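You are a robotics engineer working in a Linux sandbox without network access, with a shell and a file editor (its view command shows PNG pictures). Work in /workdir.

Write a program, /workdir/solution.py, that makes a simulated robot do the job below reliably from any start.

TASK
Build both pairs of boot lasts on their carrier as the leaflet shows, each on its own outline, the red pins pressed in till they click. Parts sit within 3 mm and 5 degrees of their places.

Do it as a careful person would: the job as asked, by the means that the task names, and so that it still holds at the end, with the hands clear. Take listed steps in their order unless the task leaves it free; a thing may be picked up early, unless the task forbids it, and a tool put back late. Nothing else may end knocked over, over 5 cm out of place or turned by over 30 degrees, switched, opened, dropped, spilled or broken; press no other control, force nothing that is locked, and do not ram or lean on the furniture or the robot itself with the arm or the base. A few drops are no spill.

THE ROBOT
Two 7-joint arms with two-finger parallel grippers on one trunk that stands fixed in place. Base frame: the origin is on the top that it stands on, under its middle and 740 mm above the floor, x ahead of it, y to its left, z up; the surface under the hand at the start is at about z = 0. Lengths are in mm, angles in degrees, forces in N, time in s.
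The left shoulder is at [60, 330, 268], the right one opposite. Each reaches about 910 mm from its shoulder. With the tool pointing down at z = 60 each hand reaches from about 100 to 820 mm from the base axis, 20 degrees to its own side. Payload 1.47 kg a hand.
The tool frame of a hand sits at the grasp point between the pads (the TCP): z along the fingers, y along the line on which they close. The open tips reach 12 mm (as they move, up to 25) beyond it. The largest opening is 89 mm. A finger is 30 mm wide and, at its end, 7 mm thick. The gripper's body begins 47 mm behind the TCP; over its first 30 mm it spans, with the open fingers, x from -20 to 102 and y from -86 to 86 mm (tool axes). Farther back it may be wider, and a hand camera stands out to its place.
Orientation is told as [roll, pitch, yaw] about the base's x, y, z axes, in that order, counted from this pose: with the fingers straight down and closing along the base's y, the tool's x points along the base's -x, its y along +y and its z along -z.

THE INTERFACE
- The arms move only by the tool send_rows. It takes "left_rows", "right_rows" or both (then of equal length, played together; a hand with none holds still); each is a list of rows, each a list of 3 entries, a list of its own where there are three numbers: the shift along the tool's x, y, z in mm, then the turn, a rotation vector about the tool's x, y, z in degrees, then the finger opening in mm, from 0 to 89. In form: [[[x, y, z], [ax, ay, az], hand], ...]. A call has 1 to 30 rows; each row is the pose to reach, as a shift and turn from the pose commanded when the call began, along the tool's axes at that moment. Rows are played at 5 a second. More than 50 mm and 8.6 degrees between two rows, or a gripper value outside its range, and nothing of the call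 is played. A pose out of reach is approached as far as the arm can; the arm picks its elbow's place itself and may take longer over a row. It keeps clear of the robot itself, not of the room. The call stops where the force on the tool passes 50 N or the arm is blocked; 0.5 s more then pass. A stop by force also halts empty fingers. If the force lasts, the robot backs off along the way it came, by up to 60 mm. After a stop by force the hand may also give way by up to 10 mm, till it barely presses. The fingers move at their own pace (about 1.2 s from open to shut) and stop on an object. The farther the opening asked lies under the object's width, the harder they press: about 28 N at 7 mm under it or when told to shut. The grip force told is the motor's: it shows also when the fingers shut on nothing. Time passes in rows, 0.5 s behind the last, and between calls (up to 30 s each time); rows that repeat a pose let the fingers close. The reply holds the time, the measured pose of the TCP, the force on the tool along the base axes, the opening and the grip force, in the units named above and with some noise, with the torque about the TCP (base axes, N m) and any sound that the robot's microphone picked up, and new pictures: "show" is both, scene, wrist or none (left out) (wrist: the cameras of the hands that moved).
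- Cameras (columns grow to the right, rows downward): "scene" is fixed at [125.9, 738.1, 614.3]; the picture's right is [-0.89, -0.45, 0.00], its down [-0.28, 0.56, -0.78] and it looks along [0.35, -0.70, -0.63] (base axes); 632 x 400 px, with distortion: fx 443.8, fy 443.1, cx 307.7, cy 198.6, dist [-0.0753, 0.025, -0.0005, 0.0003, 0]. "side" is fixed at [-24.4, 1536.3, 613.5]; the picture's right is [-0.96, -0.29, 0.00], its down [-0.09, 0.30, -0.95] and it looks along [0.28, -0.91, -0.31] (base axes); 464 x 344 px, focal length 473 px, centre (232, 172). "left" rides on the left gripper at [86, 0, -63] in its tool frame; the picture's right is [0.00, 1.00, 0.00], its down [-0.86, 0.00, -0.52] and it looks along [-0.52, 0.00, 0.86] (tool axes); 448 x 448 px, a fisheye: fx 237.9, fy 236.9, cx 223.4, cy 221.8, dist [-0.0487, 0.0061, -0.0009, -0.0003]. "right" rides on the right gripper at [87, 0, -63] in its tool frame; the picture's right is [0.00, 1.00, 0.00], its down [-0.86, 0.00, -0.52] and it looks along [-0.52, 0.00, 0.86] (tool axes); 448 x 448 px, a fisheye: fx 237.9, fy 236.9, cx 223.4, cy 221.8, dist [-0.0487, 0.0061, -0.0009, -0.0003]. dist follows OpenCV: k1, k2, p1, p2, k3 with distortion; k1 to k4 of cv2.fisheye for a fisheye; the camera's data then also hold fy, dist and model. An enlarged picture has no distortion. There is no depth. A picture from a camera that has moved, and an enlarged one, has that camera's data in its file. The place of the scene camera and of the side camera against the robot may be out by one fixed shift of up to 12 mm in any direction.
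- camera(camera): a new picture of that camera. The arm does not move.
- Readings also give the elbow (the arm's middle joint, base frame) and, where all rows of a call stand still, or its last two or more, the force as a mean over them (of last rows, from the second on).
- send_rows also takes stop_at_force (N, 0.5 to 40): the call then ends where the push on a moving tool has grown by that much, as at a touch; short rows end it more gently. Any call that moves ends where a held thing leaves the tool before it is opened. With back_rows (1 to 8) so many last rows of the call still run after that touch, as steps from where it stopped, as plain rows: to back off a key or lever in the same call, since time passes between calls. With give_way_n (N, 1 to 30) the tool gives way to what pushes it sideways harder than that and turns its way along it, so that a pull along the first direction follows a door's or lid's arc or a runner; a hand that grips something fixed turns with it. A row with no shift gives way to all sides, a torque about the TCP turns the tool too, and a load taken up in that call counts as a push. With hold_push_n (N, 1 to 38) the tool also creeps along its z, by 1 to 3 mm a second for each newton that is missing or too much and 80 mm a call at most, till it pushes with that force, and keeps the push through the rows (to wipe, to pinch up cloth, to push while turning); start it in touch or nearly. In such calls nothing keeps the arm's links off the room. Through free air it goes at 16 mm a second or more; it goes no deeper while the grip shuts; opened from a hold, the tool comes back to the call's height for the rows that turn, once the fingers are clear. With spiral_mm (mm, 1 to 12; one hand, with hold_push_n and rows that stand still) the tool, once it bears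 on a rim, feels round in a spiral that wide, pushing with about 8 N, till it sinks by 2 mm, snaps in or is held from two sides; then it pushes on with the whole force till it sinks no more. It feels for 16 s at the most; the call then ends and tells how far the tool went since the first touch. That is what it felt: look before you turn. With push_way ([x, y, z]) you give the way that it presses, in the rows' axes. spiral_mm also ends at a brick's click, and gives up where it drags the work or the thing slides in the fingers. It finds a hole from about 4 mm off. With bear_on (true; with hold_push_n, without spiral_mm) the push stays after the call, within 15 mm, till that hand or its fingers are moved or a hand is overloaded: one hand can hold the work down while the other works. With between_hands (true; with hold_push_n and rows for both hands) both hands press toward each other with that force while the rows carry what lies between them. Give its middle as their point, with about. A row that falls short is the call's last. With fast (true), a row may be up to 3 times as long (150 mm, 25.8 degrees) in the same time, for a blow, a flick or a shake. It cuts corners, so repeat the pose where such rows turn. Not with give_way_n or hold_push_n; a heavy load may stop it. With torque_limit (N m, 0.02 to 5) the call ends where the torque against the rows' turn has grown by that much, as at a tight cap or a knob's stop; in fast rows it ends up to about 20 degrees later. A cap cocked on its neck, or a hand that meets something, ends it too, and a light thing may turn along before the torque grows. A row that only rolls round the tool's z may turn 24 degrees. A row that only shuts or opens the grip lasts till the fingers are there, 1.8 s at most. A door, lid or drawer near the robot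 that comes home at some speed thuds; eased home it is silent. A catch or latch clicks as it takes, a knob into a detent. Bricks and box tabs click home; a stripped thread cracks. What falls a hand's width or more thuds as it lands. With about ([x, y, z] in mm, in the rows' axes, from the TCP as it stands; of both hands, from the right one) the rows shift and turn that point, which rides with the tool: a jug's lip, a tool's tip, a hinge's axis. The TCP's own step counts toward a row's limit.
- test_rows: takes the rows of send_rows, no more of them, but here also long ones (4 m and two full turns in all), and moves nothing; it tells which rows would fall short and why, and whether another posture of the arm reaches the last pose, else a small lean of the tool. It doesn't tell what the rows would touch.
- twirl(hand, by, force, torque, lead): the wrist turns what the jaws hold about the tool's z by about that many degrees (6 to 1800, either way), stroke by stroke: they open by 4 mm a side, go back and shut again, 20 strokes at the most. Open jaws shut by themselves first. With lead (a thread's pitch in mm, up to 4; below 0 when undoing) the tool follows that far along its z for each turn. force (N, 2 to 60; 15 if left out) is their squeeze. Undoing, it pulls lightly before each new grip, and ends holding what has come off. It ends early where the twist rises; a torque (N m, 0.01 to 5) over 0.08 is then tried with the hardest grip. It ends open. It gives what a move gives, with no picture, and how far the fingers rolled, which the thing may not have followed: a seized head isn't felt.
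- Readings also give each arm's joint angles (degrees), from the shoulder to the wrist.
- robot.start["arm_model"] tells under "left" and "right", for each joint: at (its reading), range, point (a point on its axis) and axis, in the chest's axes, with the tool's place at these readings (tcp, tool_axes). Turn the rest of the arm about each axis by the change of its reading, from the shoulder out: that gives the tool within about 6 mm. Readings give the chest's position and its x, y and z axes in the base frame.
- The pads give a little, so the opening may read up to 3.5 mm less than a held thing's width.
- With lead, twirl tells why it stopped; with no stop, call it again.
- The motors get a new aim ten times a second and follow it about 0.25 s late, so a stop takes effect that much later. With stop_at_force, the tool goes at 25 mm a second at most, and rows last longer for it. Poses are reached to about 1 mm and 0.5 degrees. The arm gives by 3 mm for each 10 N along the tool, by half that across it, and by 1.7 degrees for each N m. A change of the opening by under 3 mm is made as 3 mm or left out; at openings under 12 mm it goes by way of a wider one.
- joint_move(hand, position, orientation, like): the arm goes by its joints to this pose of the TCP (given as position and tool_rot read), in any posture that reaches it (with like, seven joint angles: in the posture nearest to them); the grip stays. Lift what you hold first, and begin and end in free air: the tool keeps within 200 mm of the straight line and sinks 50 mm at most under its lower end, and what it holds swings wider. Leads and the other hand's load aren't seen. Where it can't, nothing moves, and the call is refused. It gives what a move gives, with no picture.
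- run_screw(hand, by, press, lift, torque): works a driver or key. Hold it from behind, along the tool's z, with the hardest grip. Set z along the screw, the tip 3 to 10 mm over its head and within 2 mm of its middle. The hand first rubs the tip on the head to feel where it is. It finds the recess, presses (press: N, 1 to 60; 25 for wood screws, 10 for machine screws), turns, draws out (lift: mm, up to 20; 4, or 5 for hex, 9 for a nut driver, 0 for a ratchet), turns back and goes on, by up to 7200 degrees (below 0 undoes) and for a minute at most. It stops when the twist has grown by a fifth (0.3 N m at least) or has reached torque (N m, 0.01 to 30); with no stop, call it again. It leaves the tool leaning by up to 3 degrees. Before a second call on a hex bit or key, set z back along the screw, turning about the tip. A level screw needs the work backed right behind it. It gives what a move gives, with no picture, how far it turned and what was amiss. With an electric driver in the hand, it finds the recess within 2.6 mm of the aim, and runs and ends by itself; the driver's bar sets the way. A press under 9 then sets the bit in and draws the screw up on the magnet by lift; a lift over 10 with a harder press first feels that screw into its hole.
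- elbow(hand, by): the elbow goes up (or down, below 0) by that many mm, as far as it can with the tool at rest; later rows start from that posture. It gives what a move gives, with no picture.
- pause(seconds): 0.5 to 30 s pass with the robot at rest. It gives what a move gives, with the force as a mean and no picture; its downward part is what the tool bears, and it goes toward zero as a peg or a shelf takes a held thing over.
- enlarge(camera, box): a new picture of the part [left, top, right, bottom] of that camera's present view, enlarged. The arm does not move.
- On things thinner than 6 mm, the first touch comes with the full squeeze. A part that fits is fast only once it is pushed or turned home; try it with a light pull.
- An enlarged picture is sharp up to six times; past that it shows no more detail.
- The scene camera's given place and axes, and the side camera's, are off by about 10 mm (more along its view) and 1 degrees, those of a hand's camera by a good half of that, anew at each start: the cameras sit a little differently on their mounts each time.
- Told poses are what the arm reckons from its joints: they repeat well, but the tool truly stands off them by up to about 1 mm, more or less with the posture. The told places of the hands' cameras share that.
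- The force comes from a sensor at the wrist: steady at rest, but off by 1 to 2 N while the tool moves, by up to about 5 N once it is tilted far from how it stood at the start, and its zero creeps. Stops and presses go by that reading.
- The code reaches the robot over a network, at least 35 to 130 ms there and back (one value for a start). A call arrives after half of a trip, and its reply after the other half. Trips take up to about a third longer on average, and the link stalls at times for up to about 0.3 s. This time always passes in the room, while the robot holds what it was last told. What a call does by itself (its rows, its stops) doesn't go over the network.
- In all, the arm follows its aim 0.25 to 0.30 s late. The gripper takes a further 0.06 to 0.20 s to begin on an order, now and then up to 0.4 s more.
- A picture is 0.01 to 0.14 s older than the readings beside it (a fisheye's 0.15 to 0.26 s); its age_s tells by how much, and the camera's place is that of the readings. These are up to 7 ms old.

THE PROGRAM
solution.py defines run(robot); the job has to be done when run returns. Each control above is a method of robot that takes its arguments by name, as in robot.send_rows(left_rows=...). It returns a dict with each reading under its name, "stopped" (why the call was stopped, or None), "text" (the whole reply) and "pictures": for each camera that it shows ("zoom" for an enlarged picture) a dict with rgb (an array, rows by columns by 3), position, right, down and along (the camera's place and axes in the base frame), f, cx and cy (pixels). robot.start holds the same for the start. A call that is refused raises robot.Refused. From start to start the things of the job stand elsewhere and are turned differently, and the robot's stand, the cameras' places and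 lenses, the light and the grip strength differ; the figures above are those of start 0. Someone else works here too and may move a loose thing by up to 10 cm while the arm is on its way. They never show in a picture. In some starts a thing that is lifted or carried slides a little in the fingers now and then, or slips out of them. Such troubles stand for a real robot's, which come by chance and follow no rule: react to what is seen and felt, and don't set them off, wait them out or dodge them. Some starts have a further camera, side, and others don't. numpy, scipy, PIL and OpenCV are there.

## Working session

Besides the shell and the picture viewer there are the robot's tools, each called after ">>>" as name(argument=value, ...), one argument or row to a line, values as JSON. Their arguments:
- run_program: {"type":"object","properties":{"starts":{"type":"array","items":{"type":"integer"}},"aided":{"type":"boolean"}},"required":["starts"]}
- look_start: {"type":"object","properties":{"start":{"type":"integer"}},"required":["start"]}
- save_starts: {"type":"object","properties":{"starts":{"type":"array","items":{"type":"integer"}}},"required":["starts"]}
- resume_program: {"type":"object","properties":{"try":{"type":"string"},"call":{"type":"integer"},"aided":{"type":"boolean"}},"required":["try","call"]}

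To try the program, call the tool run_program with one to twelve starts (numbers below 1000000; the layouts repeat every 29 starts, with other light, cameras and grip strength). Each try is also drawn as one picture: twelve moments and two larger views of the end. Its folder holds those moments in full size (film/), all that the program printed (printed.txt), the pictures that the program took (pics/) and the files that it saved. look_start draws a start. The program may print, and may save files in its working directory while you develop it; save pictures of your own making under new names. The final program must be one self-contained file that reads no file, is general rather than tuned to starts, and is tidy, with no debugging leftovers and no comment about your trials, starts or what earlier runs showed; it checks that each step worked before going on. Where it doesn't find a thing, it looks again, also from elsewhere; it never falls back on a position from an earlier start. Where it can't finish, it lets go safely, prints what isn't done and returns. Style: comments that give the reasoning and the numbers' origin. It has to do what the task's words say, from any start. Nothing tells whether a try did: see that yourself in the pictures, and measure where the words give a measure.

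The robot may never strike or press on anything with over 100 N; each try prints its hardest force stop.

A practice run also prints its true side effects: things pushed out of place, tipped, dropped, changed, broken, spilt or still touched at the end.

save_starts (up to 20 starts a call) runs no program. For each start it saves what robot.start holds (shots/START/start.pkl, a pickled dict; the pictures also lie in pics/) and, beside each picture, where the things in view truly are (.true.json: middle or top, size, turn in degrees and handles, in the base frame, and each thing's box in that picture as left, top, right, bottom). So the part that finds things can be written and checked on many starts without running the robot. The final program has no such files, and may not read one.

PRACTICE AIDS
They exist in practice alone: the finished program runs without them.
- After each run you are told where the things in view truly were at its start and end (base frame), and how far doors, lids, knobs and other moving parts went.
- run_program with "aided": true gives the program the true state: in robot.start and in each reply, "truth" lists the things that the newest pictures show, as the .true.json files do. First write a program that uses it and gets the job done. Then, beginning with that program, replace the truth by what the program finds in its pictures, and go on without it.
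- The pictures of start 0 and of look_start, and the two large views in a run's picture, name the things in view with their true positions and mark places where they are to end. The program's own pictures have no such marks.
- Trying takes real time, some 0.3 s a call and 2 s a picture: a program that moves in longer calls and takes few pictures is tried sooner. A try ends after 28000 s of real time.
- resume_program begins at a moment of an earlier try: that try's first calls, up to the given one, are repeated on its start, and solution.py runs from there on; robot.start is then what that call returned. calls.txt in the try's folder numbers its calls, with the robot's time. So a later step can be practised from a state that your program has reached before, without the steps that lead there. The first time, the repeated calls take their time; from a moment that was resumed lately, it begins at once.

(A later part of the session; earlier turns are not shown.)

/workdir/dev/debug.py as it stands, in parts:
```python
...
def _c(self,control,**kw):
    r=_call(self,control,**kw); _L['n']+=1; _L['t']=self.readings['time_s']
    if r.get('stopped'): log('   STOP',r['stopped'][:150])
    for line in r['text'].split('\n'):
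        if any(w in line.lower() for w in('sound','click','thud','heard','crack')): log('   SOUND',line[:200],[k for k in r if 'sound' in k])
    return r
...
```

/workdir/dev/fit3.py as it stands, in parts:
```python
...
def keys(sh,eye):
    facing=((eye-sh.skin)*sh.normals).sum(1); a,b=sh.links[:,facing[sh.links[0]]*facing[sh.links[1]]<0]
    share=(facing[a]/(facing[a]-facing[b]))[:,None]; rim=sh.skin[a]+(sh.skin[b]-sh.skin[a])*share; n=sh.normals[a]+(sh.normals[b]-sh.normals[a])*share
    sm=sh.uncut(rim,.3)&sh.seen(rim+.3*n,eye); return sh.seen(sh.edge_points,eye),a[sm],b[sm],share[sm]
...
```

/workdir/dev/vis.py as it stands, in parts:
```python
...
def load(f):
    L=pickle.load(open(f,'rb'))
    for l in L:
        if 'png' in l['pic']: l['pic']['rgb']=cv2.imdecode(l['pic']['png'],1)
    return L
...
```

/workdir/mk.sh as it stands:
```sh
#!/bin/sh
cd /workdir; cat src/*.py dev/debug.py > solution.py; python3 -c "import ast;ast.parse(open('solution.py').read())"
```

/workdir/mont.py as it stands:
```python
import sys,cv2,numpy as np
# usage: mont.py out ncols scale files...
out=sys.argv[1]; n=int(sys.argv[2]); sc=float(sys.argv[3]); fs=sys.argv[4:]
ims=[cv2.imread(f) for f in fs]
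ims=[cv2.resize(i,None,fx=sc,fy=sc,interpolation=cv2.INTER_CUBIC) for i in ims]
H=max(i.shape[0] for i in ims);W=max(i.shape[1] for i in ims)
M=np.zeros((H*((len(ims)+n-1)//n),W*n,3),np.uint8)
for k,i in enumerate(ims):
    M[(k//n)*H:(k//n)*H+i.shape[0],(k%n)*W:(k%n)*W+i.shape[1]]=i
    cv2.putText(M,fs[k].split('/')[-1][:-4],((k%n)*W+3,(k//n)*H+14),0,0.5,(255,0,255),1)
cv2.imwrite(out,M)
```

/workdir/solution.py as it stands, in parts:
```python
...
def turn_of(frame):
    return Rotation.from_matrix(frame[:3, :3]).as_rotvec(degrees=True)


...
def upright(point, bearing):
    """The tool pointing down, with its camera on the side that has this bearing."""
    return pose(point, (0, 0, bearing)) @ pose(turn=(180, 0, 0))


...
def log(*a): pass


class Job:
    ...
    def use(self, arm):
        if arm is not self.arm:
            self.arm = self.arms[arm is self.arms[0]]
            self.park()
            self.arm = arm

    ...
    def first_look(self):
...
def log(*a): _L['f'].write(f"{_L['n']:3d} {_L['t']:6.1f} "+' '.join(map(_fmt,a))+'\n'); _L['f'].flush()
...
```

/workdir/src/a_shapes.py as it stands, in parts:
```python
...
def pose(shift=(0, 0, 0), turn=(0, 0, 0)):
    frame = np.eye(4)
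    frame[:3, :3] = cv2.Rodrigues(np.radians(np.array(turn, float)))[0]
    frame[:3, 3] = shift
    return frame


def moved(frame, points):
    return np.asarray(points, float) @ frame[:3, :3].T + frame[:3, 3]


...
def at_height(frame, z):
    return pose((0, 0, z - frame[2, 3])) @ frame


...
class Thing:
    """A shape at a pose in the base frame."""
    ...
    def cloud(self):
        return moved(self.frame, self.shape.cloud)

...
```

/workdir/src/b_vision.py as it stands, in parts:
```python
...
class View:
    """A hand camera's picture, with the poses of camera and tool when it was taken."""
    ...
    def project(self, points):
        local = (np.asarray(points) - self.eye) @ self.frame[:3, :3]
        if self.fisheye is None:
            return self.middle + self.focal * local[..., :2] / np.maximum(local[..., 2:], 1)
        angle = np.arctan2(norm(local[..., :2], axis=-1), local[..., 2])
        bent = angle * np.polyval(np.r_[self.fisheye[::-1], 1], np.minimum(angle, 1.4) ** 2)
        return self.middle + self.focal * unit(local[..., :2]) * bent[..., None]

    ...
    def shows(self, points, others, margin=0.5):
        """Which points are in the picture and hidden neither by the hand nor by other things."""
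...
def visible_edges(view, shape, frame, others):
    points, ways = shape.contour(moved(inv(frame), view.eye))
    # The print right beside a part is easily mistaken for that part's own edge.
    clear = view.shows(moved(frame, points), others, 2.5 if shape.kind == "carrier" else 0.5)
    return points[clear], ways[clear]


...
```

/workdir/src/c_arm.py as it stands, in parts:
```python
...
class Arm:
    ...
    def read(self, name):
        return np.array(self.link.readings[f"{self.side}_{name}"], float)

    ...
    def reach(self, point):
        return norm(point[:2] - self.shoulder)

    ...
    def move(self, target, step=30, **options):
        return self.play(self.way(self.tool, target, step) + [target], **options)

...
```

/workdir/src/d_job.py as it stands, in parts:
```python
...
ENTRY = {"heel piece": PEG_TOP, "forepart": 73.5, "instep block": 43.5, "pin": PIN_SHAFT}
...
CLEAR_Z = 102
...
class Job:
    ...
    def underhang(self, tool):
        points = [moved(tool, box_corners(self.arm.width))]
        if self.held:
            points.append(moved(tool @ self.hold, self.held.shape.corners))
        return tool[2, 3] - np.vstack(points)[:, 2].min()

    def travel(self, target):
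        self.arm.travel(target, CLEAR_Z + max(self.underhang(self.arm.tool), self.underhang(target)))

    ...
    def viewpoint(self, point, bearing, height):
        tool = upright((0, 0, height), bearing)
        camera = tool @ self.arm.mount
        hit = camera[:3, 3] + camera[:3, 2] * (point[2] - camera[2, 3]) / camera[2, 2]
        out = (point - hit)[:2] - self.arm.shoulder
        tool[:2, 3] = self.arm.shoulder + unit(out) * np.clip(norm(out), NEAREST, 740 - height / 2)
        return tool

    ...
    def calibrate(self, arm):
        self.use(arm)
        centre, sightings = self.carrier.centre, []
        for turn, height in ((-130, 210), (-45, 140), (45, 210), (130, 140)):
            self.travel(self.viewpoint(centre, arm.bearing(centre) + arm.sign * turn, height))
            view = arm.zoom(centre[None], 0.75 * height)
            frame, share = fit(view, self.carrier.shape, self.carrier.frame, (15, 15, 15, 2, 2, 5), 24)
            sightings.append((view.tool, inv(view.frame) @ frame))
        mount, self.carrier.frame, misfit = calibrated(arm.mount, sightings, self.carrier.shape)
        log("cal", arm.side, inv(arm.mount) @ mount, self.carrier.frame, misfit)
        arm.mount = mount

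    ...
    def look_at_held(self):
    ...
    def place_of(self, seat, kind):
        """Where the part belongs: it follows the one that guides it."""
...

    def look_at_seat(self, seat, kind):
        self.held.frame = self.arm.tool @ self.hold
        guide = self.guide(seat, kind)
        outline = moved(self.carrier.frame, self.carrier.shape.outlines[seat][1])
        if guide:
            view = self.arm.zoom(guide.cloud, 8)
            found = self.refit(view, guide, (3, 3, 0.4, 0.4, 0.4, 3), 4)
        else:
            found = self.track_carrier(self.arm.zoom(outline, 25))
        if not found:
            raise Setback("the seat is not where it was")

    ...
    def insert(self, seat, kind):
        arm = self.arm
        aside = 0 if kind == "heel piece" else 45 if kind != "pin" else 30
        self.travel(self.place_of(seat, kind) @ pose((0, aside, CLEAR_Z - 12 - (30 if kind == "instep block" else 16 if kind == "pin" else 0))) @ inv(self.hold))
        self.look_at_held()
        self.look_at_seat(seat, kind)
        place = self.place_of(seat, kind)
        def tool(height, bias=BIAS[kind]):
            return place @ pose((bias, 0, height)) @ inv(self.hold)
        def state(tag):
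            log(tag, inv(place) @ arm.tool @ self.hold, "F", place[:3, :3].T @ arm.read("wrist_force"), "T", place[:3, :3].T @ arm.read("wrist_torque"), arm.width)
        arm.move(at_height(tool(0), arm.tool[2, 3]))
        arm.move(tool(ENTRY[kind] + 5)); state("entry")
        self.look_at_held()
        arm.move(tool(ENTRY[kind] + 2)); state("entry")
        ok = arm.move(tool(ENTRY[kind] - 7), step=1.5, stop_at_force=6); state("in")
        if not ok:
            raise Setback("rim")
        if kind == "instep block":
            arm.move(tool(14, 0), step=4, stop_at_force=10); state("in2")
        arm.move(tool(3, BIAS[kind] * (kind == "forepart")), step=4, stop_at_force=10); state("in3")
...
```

View /tmp/m.png

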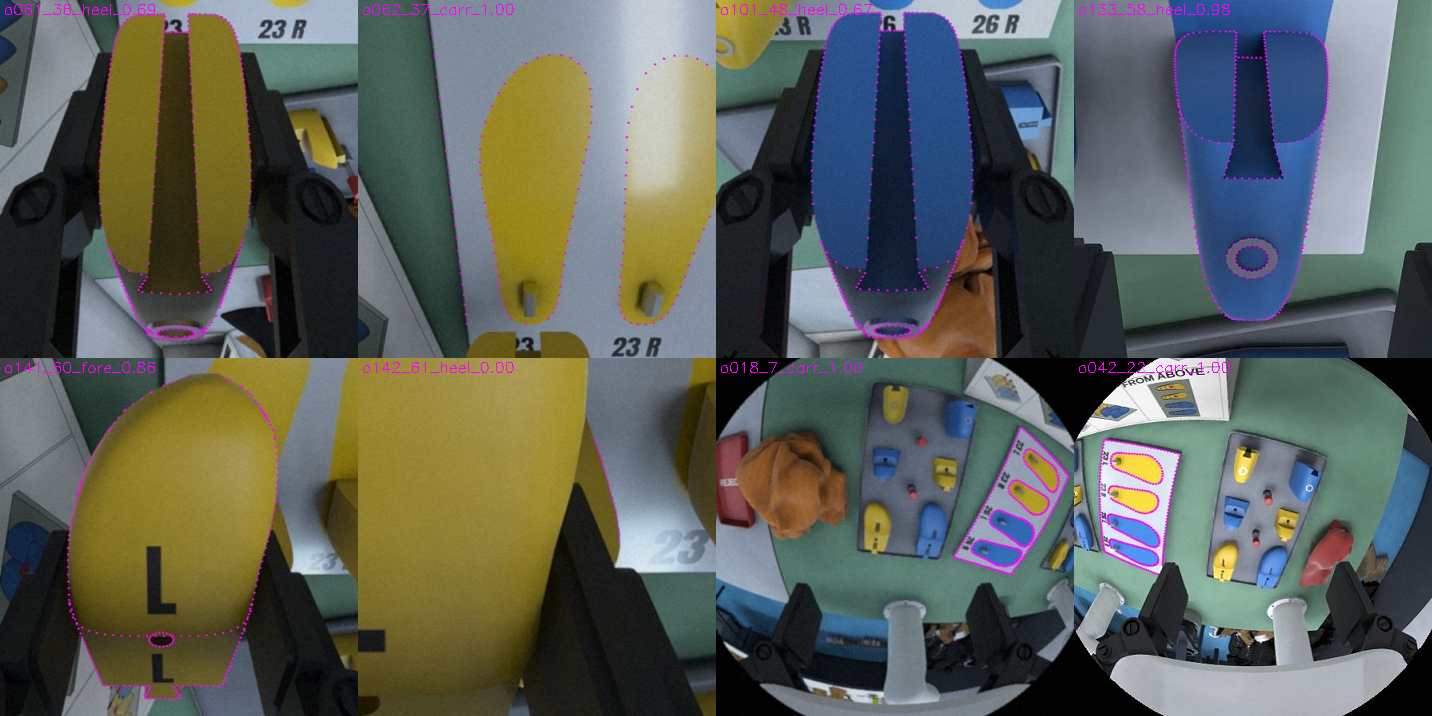

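```bash
cd /workdir && python3 - <<'EOF'
s=open('src/b_vision.py').read()
s=s.replace("""    return points[clear], ways[clear]
""","""    points, ways = points[clear], ways[clear]
    # One point in 4 pixels, or edges that are seen end-on would outweigh the others.
    _, spaced = np.unique(view.project(moved(frame, points)) // 4 @ (1, 1000), return_index=True)
    return points[spaced], ways[spaced]
""")
open('src/b_vision.py','w').write(s)
s=open('src/d_job.py').read()
a=s.index("        aside = 0 if kind"); b=s.index("        self.look_at_held()\n        self.look_at_seat")
s=s[:a]+"        self.travel(self.peephole(seat, kind))\n"+s[b:]
s=s.replace("    def look_at_seat(",'''    def peephole(self, seat, kind):
        """A tool pose near the seat from which the camera sees past the part in the hand."""
        place, guide = self.place_of(seat, kind), self.guide(seat, kind)
        over = place @ inv(self.hold)
        over = at_height(over, CLEAR_Z + self.underhang(over))
        if not guide:
            return over

        def merit(tool):
            view = View(self.arm.lens, tool, self.arm.mount, self.arm.width)
            held = Thing(self.held.shape, tool @ self.hold)
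            return (min(view.shows(guide.cloud[::4], [held], 2).mean(), 0.9)
                    - norm((tool - over)[:3, 3]) / 1000 - abs(self.arm.reach(tool[:3, 3]) - 400) / 2000)

        return max((pose(place[:3, :3] @ (back, aside, 0)) @ over for back in (0, -30, -60)
                    for aside in range(-100, 101, 25)), key=merit)

    def look_at_seat(''')
s=s.replace("""((-130, 210), (-45, 140), (45, 210), (130, 140)):
            self.travel(self.viewpoint(centre, arm""","""((-130, 210, 60), (-45, 140, -40), (45, 210, -40), (130, 140, 60)):
            self.travel(self.viewpoint(centre + (0, aside * arm.sign, 0), arm""").replace("for turn, height in","for turn, height, aside in")
s=s.replace("""        arm.move(at_height(tool(0), arm.tool[2, 3]))
        arm.move(tool(ENTRY[kind] + 5))""","""        state("peep")
        arm.travel(tool(ENTRY[kind] + 5), arm.tool[2, 3])""")
open('src/d_job.py','w').write(s)
EOF
sed -i "s/r\['stopped'\]\[:150\]/r['stopped'][:400]/" dev/debug.py; ./mk.sh
```

```text
(no output)
```

>>> run_program(
  starts=[0,3],
)

```text
start 0: the program ran to its end; ended at 88 s after 60 calls; force stops 0; side effects: none; picture: runs/010_start0/film.png
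truly, at the start (base frame, mm): last carrier middle [395.0, 71.0, 14.0], turned 160.0 degrees; yellow heel piece middle [580.0, 361.0, 42.0], turned -5.0 degrees; yellow left forepart middle [268.0, -157.0, 25.0], turned -10.0 degrees; yellow instep block middle [466.0, 272.0, 27.0], turned -5.0 degrees; yellow heel piece middle [490.0, -206.0, 42.0], turned -15.0 degrees; yellow right forepart middle [355.0, 395.0, 25.0], turned -10.0 degrees; yellow instep block middle [367.0, -288.0, 27.0], turned -15.0 degrees; blue heel piece middle [563.0, 258.0, 42.0], turned -7.0 degrees; blue left forepart middle [252.0, -264.0, 26.0], turned -12.0 degrees; blue instep block middle [480.0, 377.0, 27.0], turned -7.0 degrees; blue heel piece middle [463.0, -308.0, 42.0], turned -16.0 degrees; blue right forepart middle [348.0, 289.0, 26.0], turned -11.0 degrees; blue instep block middle [391.0, -185.0, 27.0], turned -16.0 degrees; red lock pin middle [432.0, 330.0, 28.0], turned 82.0 degrees; red lock pin middle [522.0, 319.0, 28.0], turned 82.0 degrees; red lock pin middle [339.0, -227.0, 28.0], turned 77.0 degrees
truly, at the end (base frame, mm): last carrier middle [395.0, 71.0, 14.0], turned 160.0 degrees; yellow heel piece middle [544.0, 385.0, 23.0], turned 87.0 degrees; yellow left forepart middle [268.0, -157.0, 25.0], turned -10.0 degrees; yellow instep block middle [466.0, 272.0, 27.0], turned -5.0 degrees; yellow heel piece middle [490.0, -206.0, 42.0], turned -15.0 degrees; yellow right forepart middle [355.0, 395.0, 25.0], turned -10.0 degrees; yellow instep block middle [367.0, -288.0, 27.0], turned -15.0 degrees; blue heel piece middle [563.0, 258.0, 42.0], turned -7.0 degrees; blue left forepart middle [252.0, -264.0, 26.0], turned -12.0 degrees; blue instep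 block middle [478.0, 378.0, 27.0], turned -8.0 degrees; blue heel piece middle [463.0, -308.0, 42.0], turned -16.0 degrees; blue right forepart middle [348.0, 289.0, 26.0], turned -11.0 degrees; blue instep block middle [391.0, -185.0, 27.0], turned -16.0 degrees; red lock pin middle [432.0, 331.0, 28.0], turned 82.0 degrees; red lock pin middle [522.0, 319.0, 28.0], turned 82.0 degrees; red lock pin middle [339.0, -227.0, 28.0], turned 77.0 degrees
EXC ^^^^^^^^
  File "solution.py", line 819, in travel
    if self.play(frames + [target]) and self.is_at(target):
       ~~~~~~~~~^^^^^^^^^^^^^^^^^^^
  File "solution.py", line 771, in play
    raise Slipped("the part slipped out of the fingers")
<run_path>.Slipped: the part slipped out of the fingers

real 92 calls 60 sim 88.1

start 3: the program ran to its end; ended at 181 s after 114 calls; force stops 0; side effects: last heel is still touched; picture: runs/010_start3/film.png
truly, at the start (base frame, mm): last carrier middle [400.0, -17.0, 14.0], turned -97.0 degrees; yellow heel piece middle [533.0, 302.0, 42.0], turned -5.0 degrees; yellow left forepart middle [239.0, -239.0, 25.0], turned -6.0 degrees; yellow instep block middle [418.0, 214.0, 27.0], turned -5.0 degrees; yellow heel piece middle [464.0, -273.0, 42.0], turned -11.0 degrees; yellow right forepart middle [309.0, 338.0, 25.0], turned -10.0 degrees; yellow instep block middle [347.0, -363.0, 27.0], turned -11.0 degrees; blue heel piece middle [514.0, 199.0, 42.0], turned -7.0 degrees; blue left forepart middle [230.0, -347.0, 26.0], turned -8.0 degrees; blue instep block middle [433.0, 319.0, 27.0], turned -7.0 degrees; blue heel piece middle [444.0, -376.0, 42.0], turned -12.0 degrees; blue right forepart middle [300.0, 233.0, 26.0], turned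 -11.0 degrees; blue instep block middle [364.0, -258.0, 27.0], turned -12.0 degrees; red lock pin middle [385.0, 273.0, 28.0], turned 82.0 degrees; red lock pin middle [474.0, 260.0, 28.0], turned 82.0 degrees; red lock pin middle [315.0, -305.0, 28.0], turned 81.0 degrees
truly, at the end (base frame, mm): last carrier middle [400.0, -17.0, 14.0], turned -97.0 degrees; yellow heel piece middle [372.0, 107.0, 49.0], turned -7.0 degrees; yellow left forepart middle [239.0, -239.0, 25.0], turned -6.0 degrees; yellow instep block middle [418.0, 214.0, 27.0], turned -5.0 degrees; yellow heel piece middle [363.0, 28.0, 49.0], turned -7.0 degrees; yellow right forepart middle [309.0, 338.0, 25.0], turned -10.0 degrees; yellow instep block middle [347.0, -363.0, 27.0], turned -11.0 degrees; blue heel piece middle [345.0, -125.0, 140.0], turned -7.0 degrees; blue left forepart middle [230.0, -347.0, 26.0], turned -8.0 degrees; blue instep block middle [433.0, 319.0, 27.0], turned -7.0 degrees; blue heel piece middle [350.0, -51.0, 49.0], turned -7.0 degrees; blue right forepart middle [300.0, 233.0, 26.0], turned -11.0 degrees; blue instep block middle [364.0, -258.0, 27.0], turned -12.0 degrees; red lock pin middle [385.0, 273.0, 28.0], turned 82.0 degrees; red lock pin middle [474.0, 260.0, 28.0], turned 82.0 degrees; red lock pin middle [315.0, -305.0, 28.0], turned 81.0 degrees
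EXC derhang(self.arm.tool), self.underhang(target)))
    ~~~~~~~~~~~~~~~^^^^^^^^^^^^^^^^^^^^^^^^^^^^^^^^^^^^^^^^^^^^^^^^^^^^^^^^^^^^^^^^^^^^^^^^^^^^^^
  File "solution.py", line 821, in travel
    raise Setback(f"the {self.side} hand cannot get there")
<run_path>.Setback: the left hand cannot get there

real 189 calls 114 sim 181.1
```

```bash
cd /workdir; tail -n 32 runs/010_start0/log.txt | head -12 | cut -c1-420; grep -B12 Traceback runs/010_start3/log.txt | cut -c1-420; tail -3 runs/010_start3/calls.txt; ls runs/010_start3/film; python3 mont.py /tmp/m.png 2 1 $(ls runs/010_start0/film/* | tail -2) $(ls runs/010_start3/film/* | tail -2)
```

```text
 50   63.9 spot blue [ 465.4 -309.4   35. ] ('blue heel piece', 1.0) [ 492.8 -315.6    5. ]r[ -0.   -0.1 -15.7]
 51   63.9 spot blue [ 590.7 -103.    35. ] None None
 52   63.9 spot blue [606.1 -97.   35. ] None None
 53   63.9 spot red [ 333.6 -228.1   35. ] ('red pin', 1.0) [ 337.9 -228.2    2.8]r[-0.   0.4  1.2]
 54   63.9 spot red [ 423.7 -248.2   35. ] ('red pin', 1.0) [ 426.4 -247.9    2.4]r[ 0.1 -0.1  8.7]
 54   63.9 ===== 0 yellow heel piece
 57   79.8    fit yellow heel piece 0.99 [ 0.   1.1 -1.4]r[ 0.1 -0.3 -0.1]
 59   86.3 gripped 38.93 39.20 27.4
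 60   88.1    STOP stopped in row 6 (left hand): the held thing left the tool; the commanded pose is now the measured one
 60   88.1 Traceback (most recent call last):
  File "solution.py", line 1139, in run
    try: _run(robot)
101  154.4 in [0.3 0.5 8.7]r[-0.   0.1  0.1] F [-0.1  0.1 -1.2] T [-0. -0. -0.] 42.50
102  156.0 in3 [-0.1  0.2  3. ]r[-0.   0.1  0.1] F [ 0.  -0.1 -1.2] T [ 0. -0.  0.] 42.50
103  158.3    STOP stopped in row 8 (right hand): the force on the tool changed by as much as was asked; the commanded pose now lies on the row's line, as far along as the tool got
103  158.3 home [-0.   0.3  0.5]r[-0.   0.1  0.1] F [-0.2 -0.5  0.4] T [-0. -0.  0.] 42.50
104  158.3    fit blue heel piece 0.69 [-0.2 -0.  -0. ]r[-0.   0.6 -0. ]
104  158.3 hold [ 19.8  -0.8 -38.1]r[-0.2  0.4 -0.4]
104  158.3 home [-0.2  0.3  0.5]r[-0.   0.7  0.1] F [-0.2 -0.5  0.4] T [-0. -0.  0.] 42.50
107  161.7    fit blue heel piece 0.99 [ 0.2  0.1 -0.6]r[ 0.  -0.8  0.1]
107  161.7 placed [ 0.1  0.4 -0.1]r[-0.  -0.2  0.1]
107  161.7 ===== 3 blue heel piece
110  169.0    fit blue heel piece 0.98 [ 0.  -0.3 -0. ]r[-0.2 -0.   0. ]
112  175.5 gripped 41.68 42.50 27.0
114  181.1 Traceback (most recent call last):
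112 175.5 s send_rows
113 180.1 s send_rows
114 181.1 s send_rows
00_0s.png
01_14s.png
02_33s.png
03_46s.png
04_63s.png
05_76s.png
06_95s.png
07_106s.png
08_120s.png
09_137s.png
10_169s.png
11_181s.png
```

View /tmp/m.png

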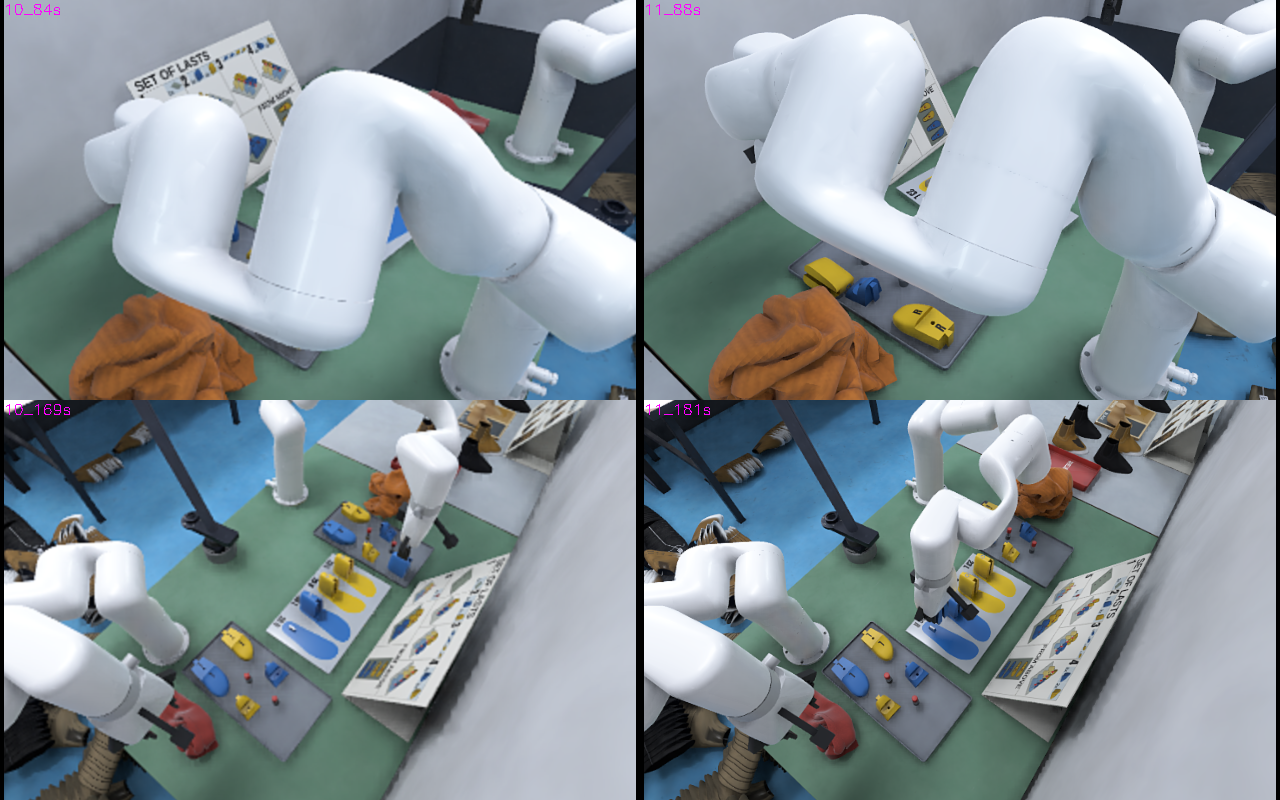

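```bash
cd /workdir && cat > dev/e5.py <<'EOF'

def _run(robot):
    j=Job(robot); j.first_look()
    for arm in j.arms:
        j.use(arm); j.travel(upright((360,100*arm.sign,140),0))
        def test(t):
            s=inv(arm.tool)@t
            return robot.test_rows(**{arm.side+'_rows':[[s[:3,3].tolist(),turn_of(s).tolist(),89]]})
        for x,y,z in[(340,-100,140),(340,-130,140),(340,-130,50),(340,-250,140),(450,-130,140),(450,-250,140),(250,-130,140),(250,-250,140),(200,330,40),(60,170,30)]:
            r=test(upright((x,y*arm.sign,z),0)); log(arm.side,x,y,z,{k:v for k,v in r.items() if k!='pictures'} if x==340 and y==-100 else r['text'][:500])
        for x,y,z in[(340,-130,140),(340,-200,140),(450,-200,140)]:
            arm.move(upright((x,y*arm.sign,z),0)); log(arm.tool,arm.read('joint angles'),arm.read('elbow'),[l for l in j.link.readings['text'].split('\n') if not l.startswith(('left_','right_','chest'))])
EOF
./mk.sh; cat dev/e5.py >> solution.py
```

```text
(no output)
```

>>> run_program(
  starts=[3],
)

```text
start 3: the program ran to its end; ended at 39 s after 37 calls; force stops 0; side effects: none; picture: runs/011_start3/film.png
truly, at the start (base frame, mm): last carrier middle [400.0, -17.0, 14.0], turned -97.0 degrees; yellow heel piece middle [533.0, 302.0, 42.0], turned -5.0 degrees; yellow left forepart middle [239.0, -239.0, 25.0], turned -6.0 degrees; yellow instep block middle [418.0, 214.0, 27.0], turned -5.0 degrees; yellow heel piece middle [464.0, -273.0, 42.0], turned -11.0 degrees; yellow right forepart middle [309.0, 338.0, 25.0], turned -10.0 degrees; yellow instep block middle [347.0, -363.0, 27.0], turned -11.0 degrees; blue heel piece middle [514.0, 199.0, 42.0], turned -7.0 degrees; blue left forepart middle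 [230.0, -347.0, 26.0], turned -8.0 degrees; blue instep block middle [433.0, 319.0, 27.0], turned -7.0 degrees; blue heel piece middle [444.0, -376.0, 42.0], turned -12.0 degrees; blue right forepart middle [300.0, 233.0, 26.0], turned -11.0 degrees; blue instep block middle [364.0, -258.0, 27.0], turned -12.0 degrees; red lock pin middle [385.0, 273.0, 28.0], turned 82.0 degrees; red lock pin middle [474.0, 260.0, 28.0], turned 82.0 degrees; red lock pin middle [315.0, -305.0, 28.0], turned 81.0 degrees
truly, at the end (base frame, mm): last carrier middle [400.0, -17.0, 14.0], turned -97.0 degrees; yellow heel piece middle [533.0, 302.0, 42.0], turned -5.0 degrees; yellow left forepart middle [239.0, -239.0, 25.0], turned -6.0 degrees; yellow instep block middle [418.0, 214.0, 27.0], turned -5.0 degrees; yellow heel piece middle [464.0, -273.0, 42.0], turned -11.0 degrees; yellow right forepart middle [309.0, 338.0, 25.0], turned -10.0 degrees; yellow instep block middle [347.0, -363.0, 27.0], turned -11.0 degrees; blue heel piece middle [514.0, 199.0, 42.0], turned -7.0 degrees; blue left forepart middle [230.0, -347.0, 26.0], turned -8.0 degrees; blue instep block middle [433.0, 319.0, 27.0], turned -7.0 degrees; blue heel piece middle [444.0, -376.0, 42.0], turned -12.0 degrees; blue right forepart middle [300.0, 233.0, 26.0], turned -11.0 degrees; blue instep block middle [364.0, -258.0, 27.0], turned -12.0 degrees; red lock pin middle [385.0, 273.0, 28.0], turned 82.0 degrees; red lock pin middle [474.0, 260.0, 28.0], turned 82.0 degrees; red lock pin middle [315.0, -305.0, 28.0], turned 81.0 degrees
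real 31 calls 17 sim 39.4
```

```bash
cd /workdir && cat runs/011_start3/log.txt
```

```text
  3    0.0    fit carrier 1.00 [ 0.8  2.4 -4.4]r[ 0.4  0.4 -0.7]
  4    0.0    fit carrier 1.00 [ 3.4 -3.1  7.2]r[-0.5  0.1 -0.8]
  8   15.5 left 340 -100 140 {'stopped': None, 'text': 'every row is in reach', 'every row is in reach': ''}
  8   15.5 left 340 -130 140 every row is in reach
  8   15.5 left 340 -130 50 every row is in reach
  8   15.5 left 340 -250 140 every row is in reach
  8   15.5 left 450 -130 140 every row is in reach
  8   15.5 left 450 -250 140 every row is in reach
  8   15.5 left 250 -130 140 every row is in reach
  8   15.5 left 250 -250 140 every row is in reach
  8   15.5 left 200 330 40 left hand would fall short: row 1 (row 1: joint 2, 4 at its end (1 is at the shoulder); short by 46.0 mm and 0.0 degrees; another posture of the arm reaches the last pose)
  8   15.5 left 60 170 30 left hand would fall short: row 1 (row 1: the arm would meet the robot's body; short by 59.0 mm and 0.0 degrees; another posture of the arm reaches the last pose)
  9   18.8 [ 340.8 -130.1  139.7]r[-179.7   -0.2    0.2] [ 38.1  19.9  22.7 108.1  -9.8  54.1  65.6] [161.8 224.  527. ] ['time_s: 18.8', "left joints allow a turn about the tool's z of: [270.0, -120.0]"]
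 10   20.5 [ 340.4 -199.9  140.5]r[179.7   0.1   0.2] [ 44.3  31.1  22.1  91.6 -12.8  59.5  70.2] [184.  181.  493.8] ['time_s: 20.5', "left joints allow a turn about the tool's z of: [270.0, -120.0]"]
 11   22.5 [ 450.5 -200.4  140. ]r[-179.6   -0.1   -0.3] [ 42.   44.2  18.6  69.5 -14.1  68.7  60.5] [227.1 157.1 443. ] ['time_s: 22.5', "left joints allow a turn about the tool's z of: [250.0, -130.0]"]
 14   32.3 right 340 -100 140 {'stopped': None, 'text': 'every row is in reach', 'every row is in reach': ''}
 14   32.3 right 340 -130 140 every row is in reach
 14   32.3 right 340 -130 50 every row is in reach
 14   32.3 right 340 -250 140 every row is in reach
 14   32.3 right 450 -130 140 every row is in reach
 14   32.3 right 450 -250 140 every row is in reach
 14   32.3 right 250 -130 140 every row is in reach
 14   32.3 right 250 -250 140 every row is in reach
 14   32.3 right 200 330 40 right hand would fall short: row 1 (row 1: joint 4 at its end (1 is at the shoulder); short by 47.0 mm and 0.0 degrees; another posture of the arm reaches the last pose)
 14   32.3 right 60 170 30 right hand would fall short: row 1 (row 1: joint 2, 4 at its end (1 is at the shoulder); short by 34.0 mm and 0.0 degrees; another posture of the arm reaches the last pose)
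 15   35.6 [340.9 129.8 139.7]r[179.8   0.2  -0.1] [ 33.3  20.7  28.  107.9 -11.7  54.5  66.8] [ 168.9 -229.   526. ] ['time_s: 35.6', "right joints allow a turn about the tool's z of: [110.0, -270.0]"]
 16   37.4 [340.3 200.  140.6]r[-179.9   -0.3   -0.1] [ 41.1  31.9  26.4  91.4 -16.   60.2  72.2] [ 192.  -183.9  491.9] ['time_s: 37.4', "right joints allow a turn about the tool's z of: [110.0, -270.0]"]
 17   39.4 [449.7 199.8 139.7]r[180.   -0.1  -0.1] [ 39.2  44.4  22.7  70.3 -16.9  68.4  62.4] [ 233.  -163.   442.9] ['time_s: 39.4', "right joints allow a turn about the tool's z of: [120.0, -250.0]"]
```

```bash
cd /workdir && python3 -c "
import pickle
s=pickle.load(open('shots/3/start.pkl','rb'))
for h in('left','right'): print(h,s['arm_model'][h])
print(s['arm_model'].keys())"; python3 - <<'EOF'
s=open('/workdir/dev/debug.py').read()
s=s.replace("    for line in r['text']","""    if control=='send_rows':
        h='left' if 'left_rows' in kw else 'right'
        if len(kw[h+'_rows'])>12 and 'stop_at_force' not in kw: log('   J',h,r[h+'_joint angles'],r[h+'_position'],r[h+'_tool_rot'])
    for line in r['text'].split('\\n'):
        if control not in('enlarge','camera') and not line.startswith(('left_','right_','chest','time_s','stopped in','left joints allow','right joints allow','every row')): log('   TEXT',line[:400])
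    if 0:
      for line in r['text']""").replace("r['stopped'][:400]","r['stopped'][:90]")
open('/workdir/dev/debug.py','w').write(s)
EOF
./mk.sh
```

```text
left {'at': [45.92, -15.2, -7.8, 116.27, -2.03, 78.82, -141.24], 'range': [[-175.0, 175.0], [-116.0, 118.0], [-175.0, 175.0], [-3.0, 181.0], [-175.0, 175.0], [-95.0, 178.0], [-175.0, 175.0]], 'point': [[60.0, 330.0, 0.0], [60.0, 330.0, 0.0], [6.6, 385.2, 282.8], [46.6, 354.1, 296.4], [322.0, 136.4, 305.9], [322.0, 136.4, 305.9], [381.2, 88.8, 208.9]], 'axis': [[0.0, 0.0, -1.0], [0.7183, 0.6957, 0.0], [0.1824, -0.1883, -0.965], [0.6205, 0.7834, -0.0356], [-0.7647, 0.6145, 0.1942], [0.6263, 0.7796, -0.0008], [0.0007, 0.0005, 1.0]], 'slides': [False, False, False, False, False, False, False], 'tcp': [381.1, 88.7, 59.1], 'tool_axes': [[-1.0, 0.0003, 0.0007], [0.0003, 1.0, -0.0005], [-0.0007, -0.0005, -1.0]]}
right {'at': [63.67, -35.26, -36.86, 127.17, -20.52, 82.8, -145.31], 'range': [[-175.0, 175.0], [-116.0, 118.0], [-175.0, 175.0], [-3.0, 181.0], [-175.0, 175.0], [-95.0, 178.0], [-175.0, 175.0]], 'point': [[60.0, -330.0, 0.0], [60.0, -330.0, 0.0], [-15.0, -481.6, 239.3], [28.4, -464.8, 263.5], [330.1, -287.5, 292.7], [330.1, -287.5, 292.7], [392.6, -244.2, 195.7]], 'axis': [[0.0, 0.0, 1.0], [-0.8963, 0.4435, 0.0], [-0.256, -0.5174, 0.8165], [-0.4999, 0.7938, 0.3463], [0.814, 0.5672, -0.1253], [-0.5719, 0.8203, -0.0016], [0.001, -0.0013, -1.0]], 'slides': [False, False, False, False, False, False, False], 'tcp': [392.7, -244.4, 45.9], 'tool_axes': [[-1.0, -0.0034, -0.001], [-0.0034, 1.0, -0.0013], [0.001, -0.0013, -1.0]]}
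dict_keys(['left', 'right'])
```

>>> run_program(
  starts=[3,5],
)

```text
start 3: the program ran to its end; ended at 180 s after 114 calls; force stops 0; side effects: last heel is still touched; picture: runs/012_start3/film.png
truly, at the start (base frame, mm): last carrier middle [400.0, -17.0, 14.0], turned -97.0 degrees; yellow heel piece middle [533.0, 302.0, 42.0], turned -5.0 degrees; yellow left forepart middle [239.0, -239.0, 25.0], turned -6.0 degrees; yellow instep block middle [418.0, 214.0, 27.0], turned -5.0 degrees; yellow heel piece middle [464.0, -273.0, 42.0], turned -11.0 degrees; yellow right forepart middle [309.0, 338.0, 25.0], turned -10.0 degrees; yellow instep block middle [347.0, -363.0, 27.0], turned -11.0 degrees; blue heel piece middle [514.0, 199.0, 42.0], turned -7.0 degrees; blue left forepart middle [230.0, -347.0, 26.0], turned -8.0 degrees; blue instep block middle [433.0, 319.0, 27.0], turned -7.0 degrees; blue heel piece middle [444.0, -376.0, 42.0], turned -12.0 degrees; blue right forepart middle [300.0, 233.0, 26.0], turned -11.0 degrees; blue instep block middle [364.0, -258.0, 27.0], turned -12.0 degrees; red lock pin middle [385.0, 273.0, 28.0], turned 82.0 degrees; red lock pin middle [474.0, 260.0, 28.0], turned 82.0 degrees; red lock pin middle [315.0, -305.0, 28.0], turned 81.0 degrees
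truly, at the end (base frame, mm): last carrier middle [400.0, -17.0, 14.0], turned -97.0 degrees; yellow heel piece middle [372.0, 108.0, 49.0], turned -7.0 degrees; yellow left forepart middle [239.0, -239.0, 25.0], turned -6.0 degrees; yellow instep block middle [418.0, 214.0, 27.0], turned -5.0 degrees; yellow heel piece middle [363.0, 28.0, 49.0], turned -7.0 degrees; yellow right forepart middle [309.0, 338.0, 25.0], turned -10.0 degrees; yellow instep block middle [347.0, -363.0, 27.0], turned -11.0 degrees; blue heel piece middle [342.0, -126.0, 140.0], turned -7.0 degrees; blue left forepart middle [230.0, -347.0, 26.0], turned -8.0 degrees; blue instep block middle [433.0, 319.0, 27.0], turned -7.0 degrees; blue heel piece middle [350.0, -51.0, 49.0], turned -7.0 degrees; blue right forepart middle [300.0, 233.0, 26.0], turned -11.0 degrees; blue instep block middle [364.0, -258.0, 27.0], turned -12.0 degrees; red lock pin middle [385.0, 273.0, 28.0], turned 82.0 degrees; red lock pin middle [474.0, 260.0, 28.0], turned 82.0 degrees; red lock pin middle [315.0, -305.0, 28.0], turned 81.0 degrees
EXC derhang(self.arm.tool), self.underhang(target)))
    ~~~~~~~~~~~~~~~^^^^^^^^^^^^^^^^^^^^^^^^^^^^^^^^^^^^^^^^^^^^^^^^^^^^^^^^^^^^^^^^^^^^^^^^^^^^^^
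  File "solution.py", line 821, in travel
    raise Setback(f"the {self.side} hand cannot get there")
<run_path>.Setback: the left hand cannot get there

real 192 calls 114 sim 179.9

start 5: the program ran to its end; ended at 165 s after 108 calls; force stops 0; side effects: none; picture: runs/012_start5/film.png
truly, at the start (base frame, mm): last carrier middle [395.0, -18.0, 14.0], turned -83.0 degrees; yellow heel piece middle [452.0, 316.0, 42.0], turned 10.0 degrees; yellow left forepart middle [287.0, -269.0, 25.0], turned 4.0 degrees; yellow instep block middle [364.0, 201.0, 27.0], turned 10.0 degrees; yellow heel piece middle [514.0, -262.0, 42.0], turned -1.0 degrees; yellow right forepart middle [226.0, 292.0, 25.0], turned 5.0 degrees; yellow instep block middle [415.0, -372.0, 27.0], turned -1.0 degrees; blue heel piece middle [461.0, 213.0, 42.0], turned 8.0 degrees; blue left forepart middle [297.0, -376.0, 26.0], turned 2.0 degrees; blue instep block middle [351.0, 307.0, 27.0], turned 8.0 degrees; blue heel piece middle [513.0, -367.0, 42.0], turned -2.0 degrees; blue right forepart middle [246.0, 188.0, 26.0], turned 4.0 degrees; blue instep block middle [414.0, -266.0, 27.0], turned -2.0 degrees; red lock pin middle [317.0, 249.0, 28.0], turned 97.0 degrees; red lock pin middle [406.0, 260.0, 28.0], turned 97.0 degrees; red lock pin middle [373.0, -320.0, 28.0], turned 91.0 degrees
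truly, at the end (base frame, mm): last carrier middle [395.0, -18.0, 14.0], turned -83.0 degrees; yellow heel piece middle [338.0, 96.0, 49.0], turned 7.0 degrees; yellow left forepart middle [287.0, -269.0, 25.0], turned 4.0 degrees; yellow instep block middle [364.0, 201.0, 27.0], turned 10.0 degrees; yellow heel piece middle [348.0, 16.0, 49.0], turned 7.0 degrees; yellow right forepart middle [226.0, 292.0, 25.0], turned 5.0 degrees; yellow instep block middle [415.0, -372.0, 27.0], turned -1.0 degrees; blue heel piece middle [461.0, 213.0, 42.0], turned 8.0 degrees; blue left forepart middle [297.0, -376.0, 26.0], turned 2.0 degrees; blue instep block middle [351.0, 307.0, 27.0], turned 8.0 degrees; blue heel piece middle [354.0, -64.0, 49.0], turned 7.0 degrees; blue right forepart middle [246.0, 188.0, 26.0], turned 4.0 degrees; blue instep block middle [414.0, -266.0, 27.0], turned -2.0 degrees; red lock pin middle [317.0, 249.0, 28.0], turned 97.0 degrees; red lock pin middle [406.0, 260.0, 28.0], turned 97.0 degrees; red lock pin middle [373.0, -320.0, 28.0], turned 91.0 degrees
EXC ^^^^^^^^^^^^^^^^^^^^^^^^^^^^^^^^^^^^^^^^^^^^^^^^^^
                    key=lambda pair: max(pair[0].reach(pair[1].centre), pair[0].reach(place[:3, 3])))
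                    ^^^^^^^^^^^^^^^^^^^^^^^^^^^^^^^^^^^^^^^^^^^^^^^^^^^^^^^^^^^^^^^^^^^^^^^^^^^^^^^^^
ValueError: min() iterable argument is empty

real 182 calls 108 sim 164.8
```

```bash
cd /workdir && grep "J left\|TEXT\|cal " runs/012_start3/log.txt | cut -c1-300; grep "spot\|cal " runs/012_start5/log.txt | cut -c1-150;  python3 mont.py /tmp/m.png 6 0.55 $(ls runs/012_start5/o0[12]* | sed -n 4,15p)
```

```text
  9   14.4    J left [50.8, 19.1, -0.1, 107.3, 0.0, 53.3, -39.5] [405.2, -91.3, 140.7] [-0.3, 0.2, 89.8]
 11   18.3    J left [55.5, 21.6, -15.4, 92.5, 6.1, 66.7, 38.9] [483.1, -59.4, 210.0] [0.0, 0.0, -179.8]
 13   22.2    J left [59.0, -0.1, -23.3, 132.5, -0.1, 47.6, 120.5] [411.5, 77.5, 140.6] [0.0, 0.0, -95.3]
 14   22.2 cal left [-0.4 -1.7 -6.1]r[ 0.3  0.  -0.4] [399.9 -17.3  12. ]r[  0.   -0.1 -96.4] 0.08
 15   25.8    J left [56.9, -25.5, -50.0, 121.5, -19.8, 76.2, 26.1] [460.8, 349.7, 290.2] [0.1, 0.1, -168.5]
 39   57.9 cal right [ 3.   7.9 13.3]r[-0.4 -0.3  0. ] [400. -17.  12.]r[  0.   -0.1 -96.9] 0.22
 56   77.9    J left [115.4, -25.8, -107.1, 121.4, -30.8, 54.7, 20.9] [538.7, 302.4, 134.4] [0.0, 0.0, 175.4]
 60   88.5    J left [100.0, -17.3, -64.2, 140.1, -20.1, 49.7, 43.1] [380.6, 106.7, 140.2] [0.2, -0.4, 172.7]
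 73  105.4    J left [43.6, -73.5, -45.9, 141.5, -44.1, 101.2, 16.6] [289.4, 480.3, 259.9] [0.4, -0.2, -180.0]
109  168.2    J left [124.4, -38.0, -99.3, 119.2, -43.9, 62.2, 40.2] [524.3, 198.7, 134.7] [-0.5, 0.0, 173.3]
113  179.2    J left [175.2, -63.2, -91.9, 102.8, -64.3, 82.1, 88.7] [352.3, -128.1, 142.1] [0.5, 0.2, 172.8]
113  179.2    TEXT left hand out of reach, approached as far as the arm can: row 19 (row 19: joint 1 at its end (1 is at the shoulder); short by 5.0 mm and 0.0 degrees)
114  179.9    TEXT left hand out of reach, approached as far as the arm can: row 1 (row 1: joint 1 at its end (1 is at the shoulder); short by 5.0 mm and 1.0 degrees)
 14   22.6 cal left [ 4.7  3.7 -4.2]r[-0.2 -0.9 -0.1] [394.8 -18.4  12. ]r[  0.   0. -83.] 0.10
 19   28.1 spot yellow [373.2 204.8  35. ] ('yellow instep block', 1.0) [347.2 197.9 -23.8]r[-0.2  0.3 10.2]
 20   28.1 spot yellow [238.8 292.9  35. ] ('yellow right forepart', 1.0) [183.5 287.1   5.7]r[ 0.5 -0.   4.8]
 21   28.1 spot yellow [452.4 319.5  35. ] ('yellow heel piece', 0.9776119402985075) [478.1 320.8   5.8]r[-0.  -0.1 10.1]
 22   28.1 spot blue [361.5 304.4  35. ] ('blue instep block', 0.9829787234042553) [334.1 304.2 -24.4]r[ 0.1 -0.1  8. ]
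 23   28.1 spot blue [268.7 193.4  35. ] ('blue right forepart', 0.968) [195.5 181.7   5.2]r[-0.4  0.5  4.3]
 24   28.1 spot blue [462.4 213.3  35. ] None None
 25   28.1 spot blue [-105.3  188.6   35. ] None None
 26   28.1 spot blue [-145.4   56.8   35. ] None None
 27   28.1 spot red [309.7 249.1  35. ] ('red pin', 1.0) [314.8 249.    3.1]r[-0.1  1.2  1.4]
 28   28.1 spot red [401.7 260.9  35. ] ('red pin', 1.0) [405.1 260.2   4.2]r[0.  1.1 6.1]
 29   28.1 spot red [621.6  76.   35. ] None None
 39   58.4 cal right [5.3 3.2 0.7]r[ 0.2  0.6 -0.2] [394.9 -18.5  12. ]r[ -0.   -0.  -83.3] 0.13
 44   64.7 spot yellow [ 299.4 -269.4   35. ] ('yellow left forepart', 1.0) [ 245.3 -269.4    7. ]r[ 0.1 -0.1  3.6]
 45   64.7 spot yellow [ 421.2 -367.6   35. ] ('yellow instep block', 1.0) [ 397.  -371.   -24.1]r[-0.1  0.2 -1.3]
 46   64.7 spot yellow [ 516.4 -261.9   35. ] ('yellow heel piece', 0.9906716417910447) [ 541.2 -263.6    6.3]r[-0.1 -0.2 -1.4]
 47   64.7 spot yellow [ 614.8 -101.5   35. ] None None
 48   64.7 spot yellow [635.3 -83.6  35. ] None None
 49   64.7 spot blue [ 308.8 -372.5   35. ] ('blue left forepart', 1.0) [ 245.8 -373.7    8.5]r[-0.   3.3  1.5]
 50   64.7 spot blue [ 420.6 -267.5   35. ] ('blue instep block', 1.0) [ 395.9 -264.4  -24.6]r[ 0.1 -0.  -2.4]
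 51   64.7 spot blue [ 514.9 -368.3   35. ] ('blue heel piece', 1.0) [ 542.2 -368.8    5.1]r[ 0.1 -0.  -2.4]
 52   64.7 spot blue [ 580.7 -133.7   35. ] None None
 53   64.7 spot blue [ 595.8 -120.5   35. ] None None
 54   64.7 spot red [ 367.5 -319.3   35. ] ('red pin', 1.0) [ 371.9 -319.3    7.9]r[-0.2  3.3  6.6]
 55   64.7 spot red [ 460.3 -318.7   35. ] ('red pin', 0.8502415458937198) [ 462.4 -318.1   -5.6]r[ 0.4 -3.5  1.9]
```

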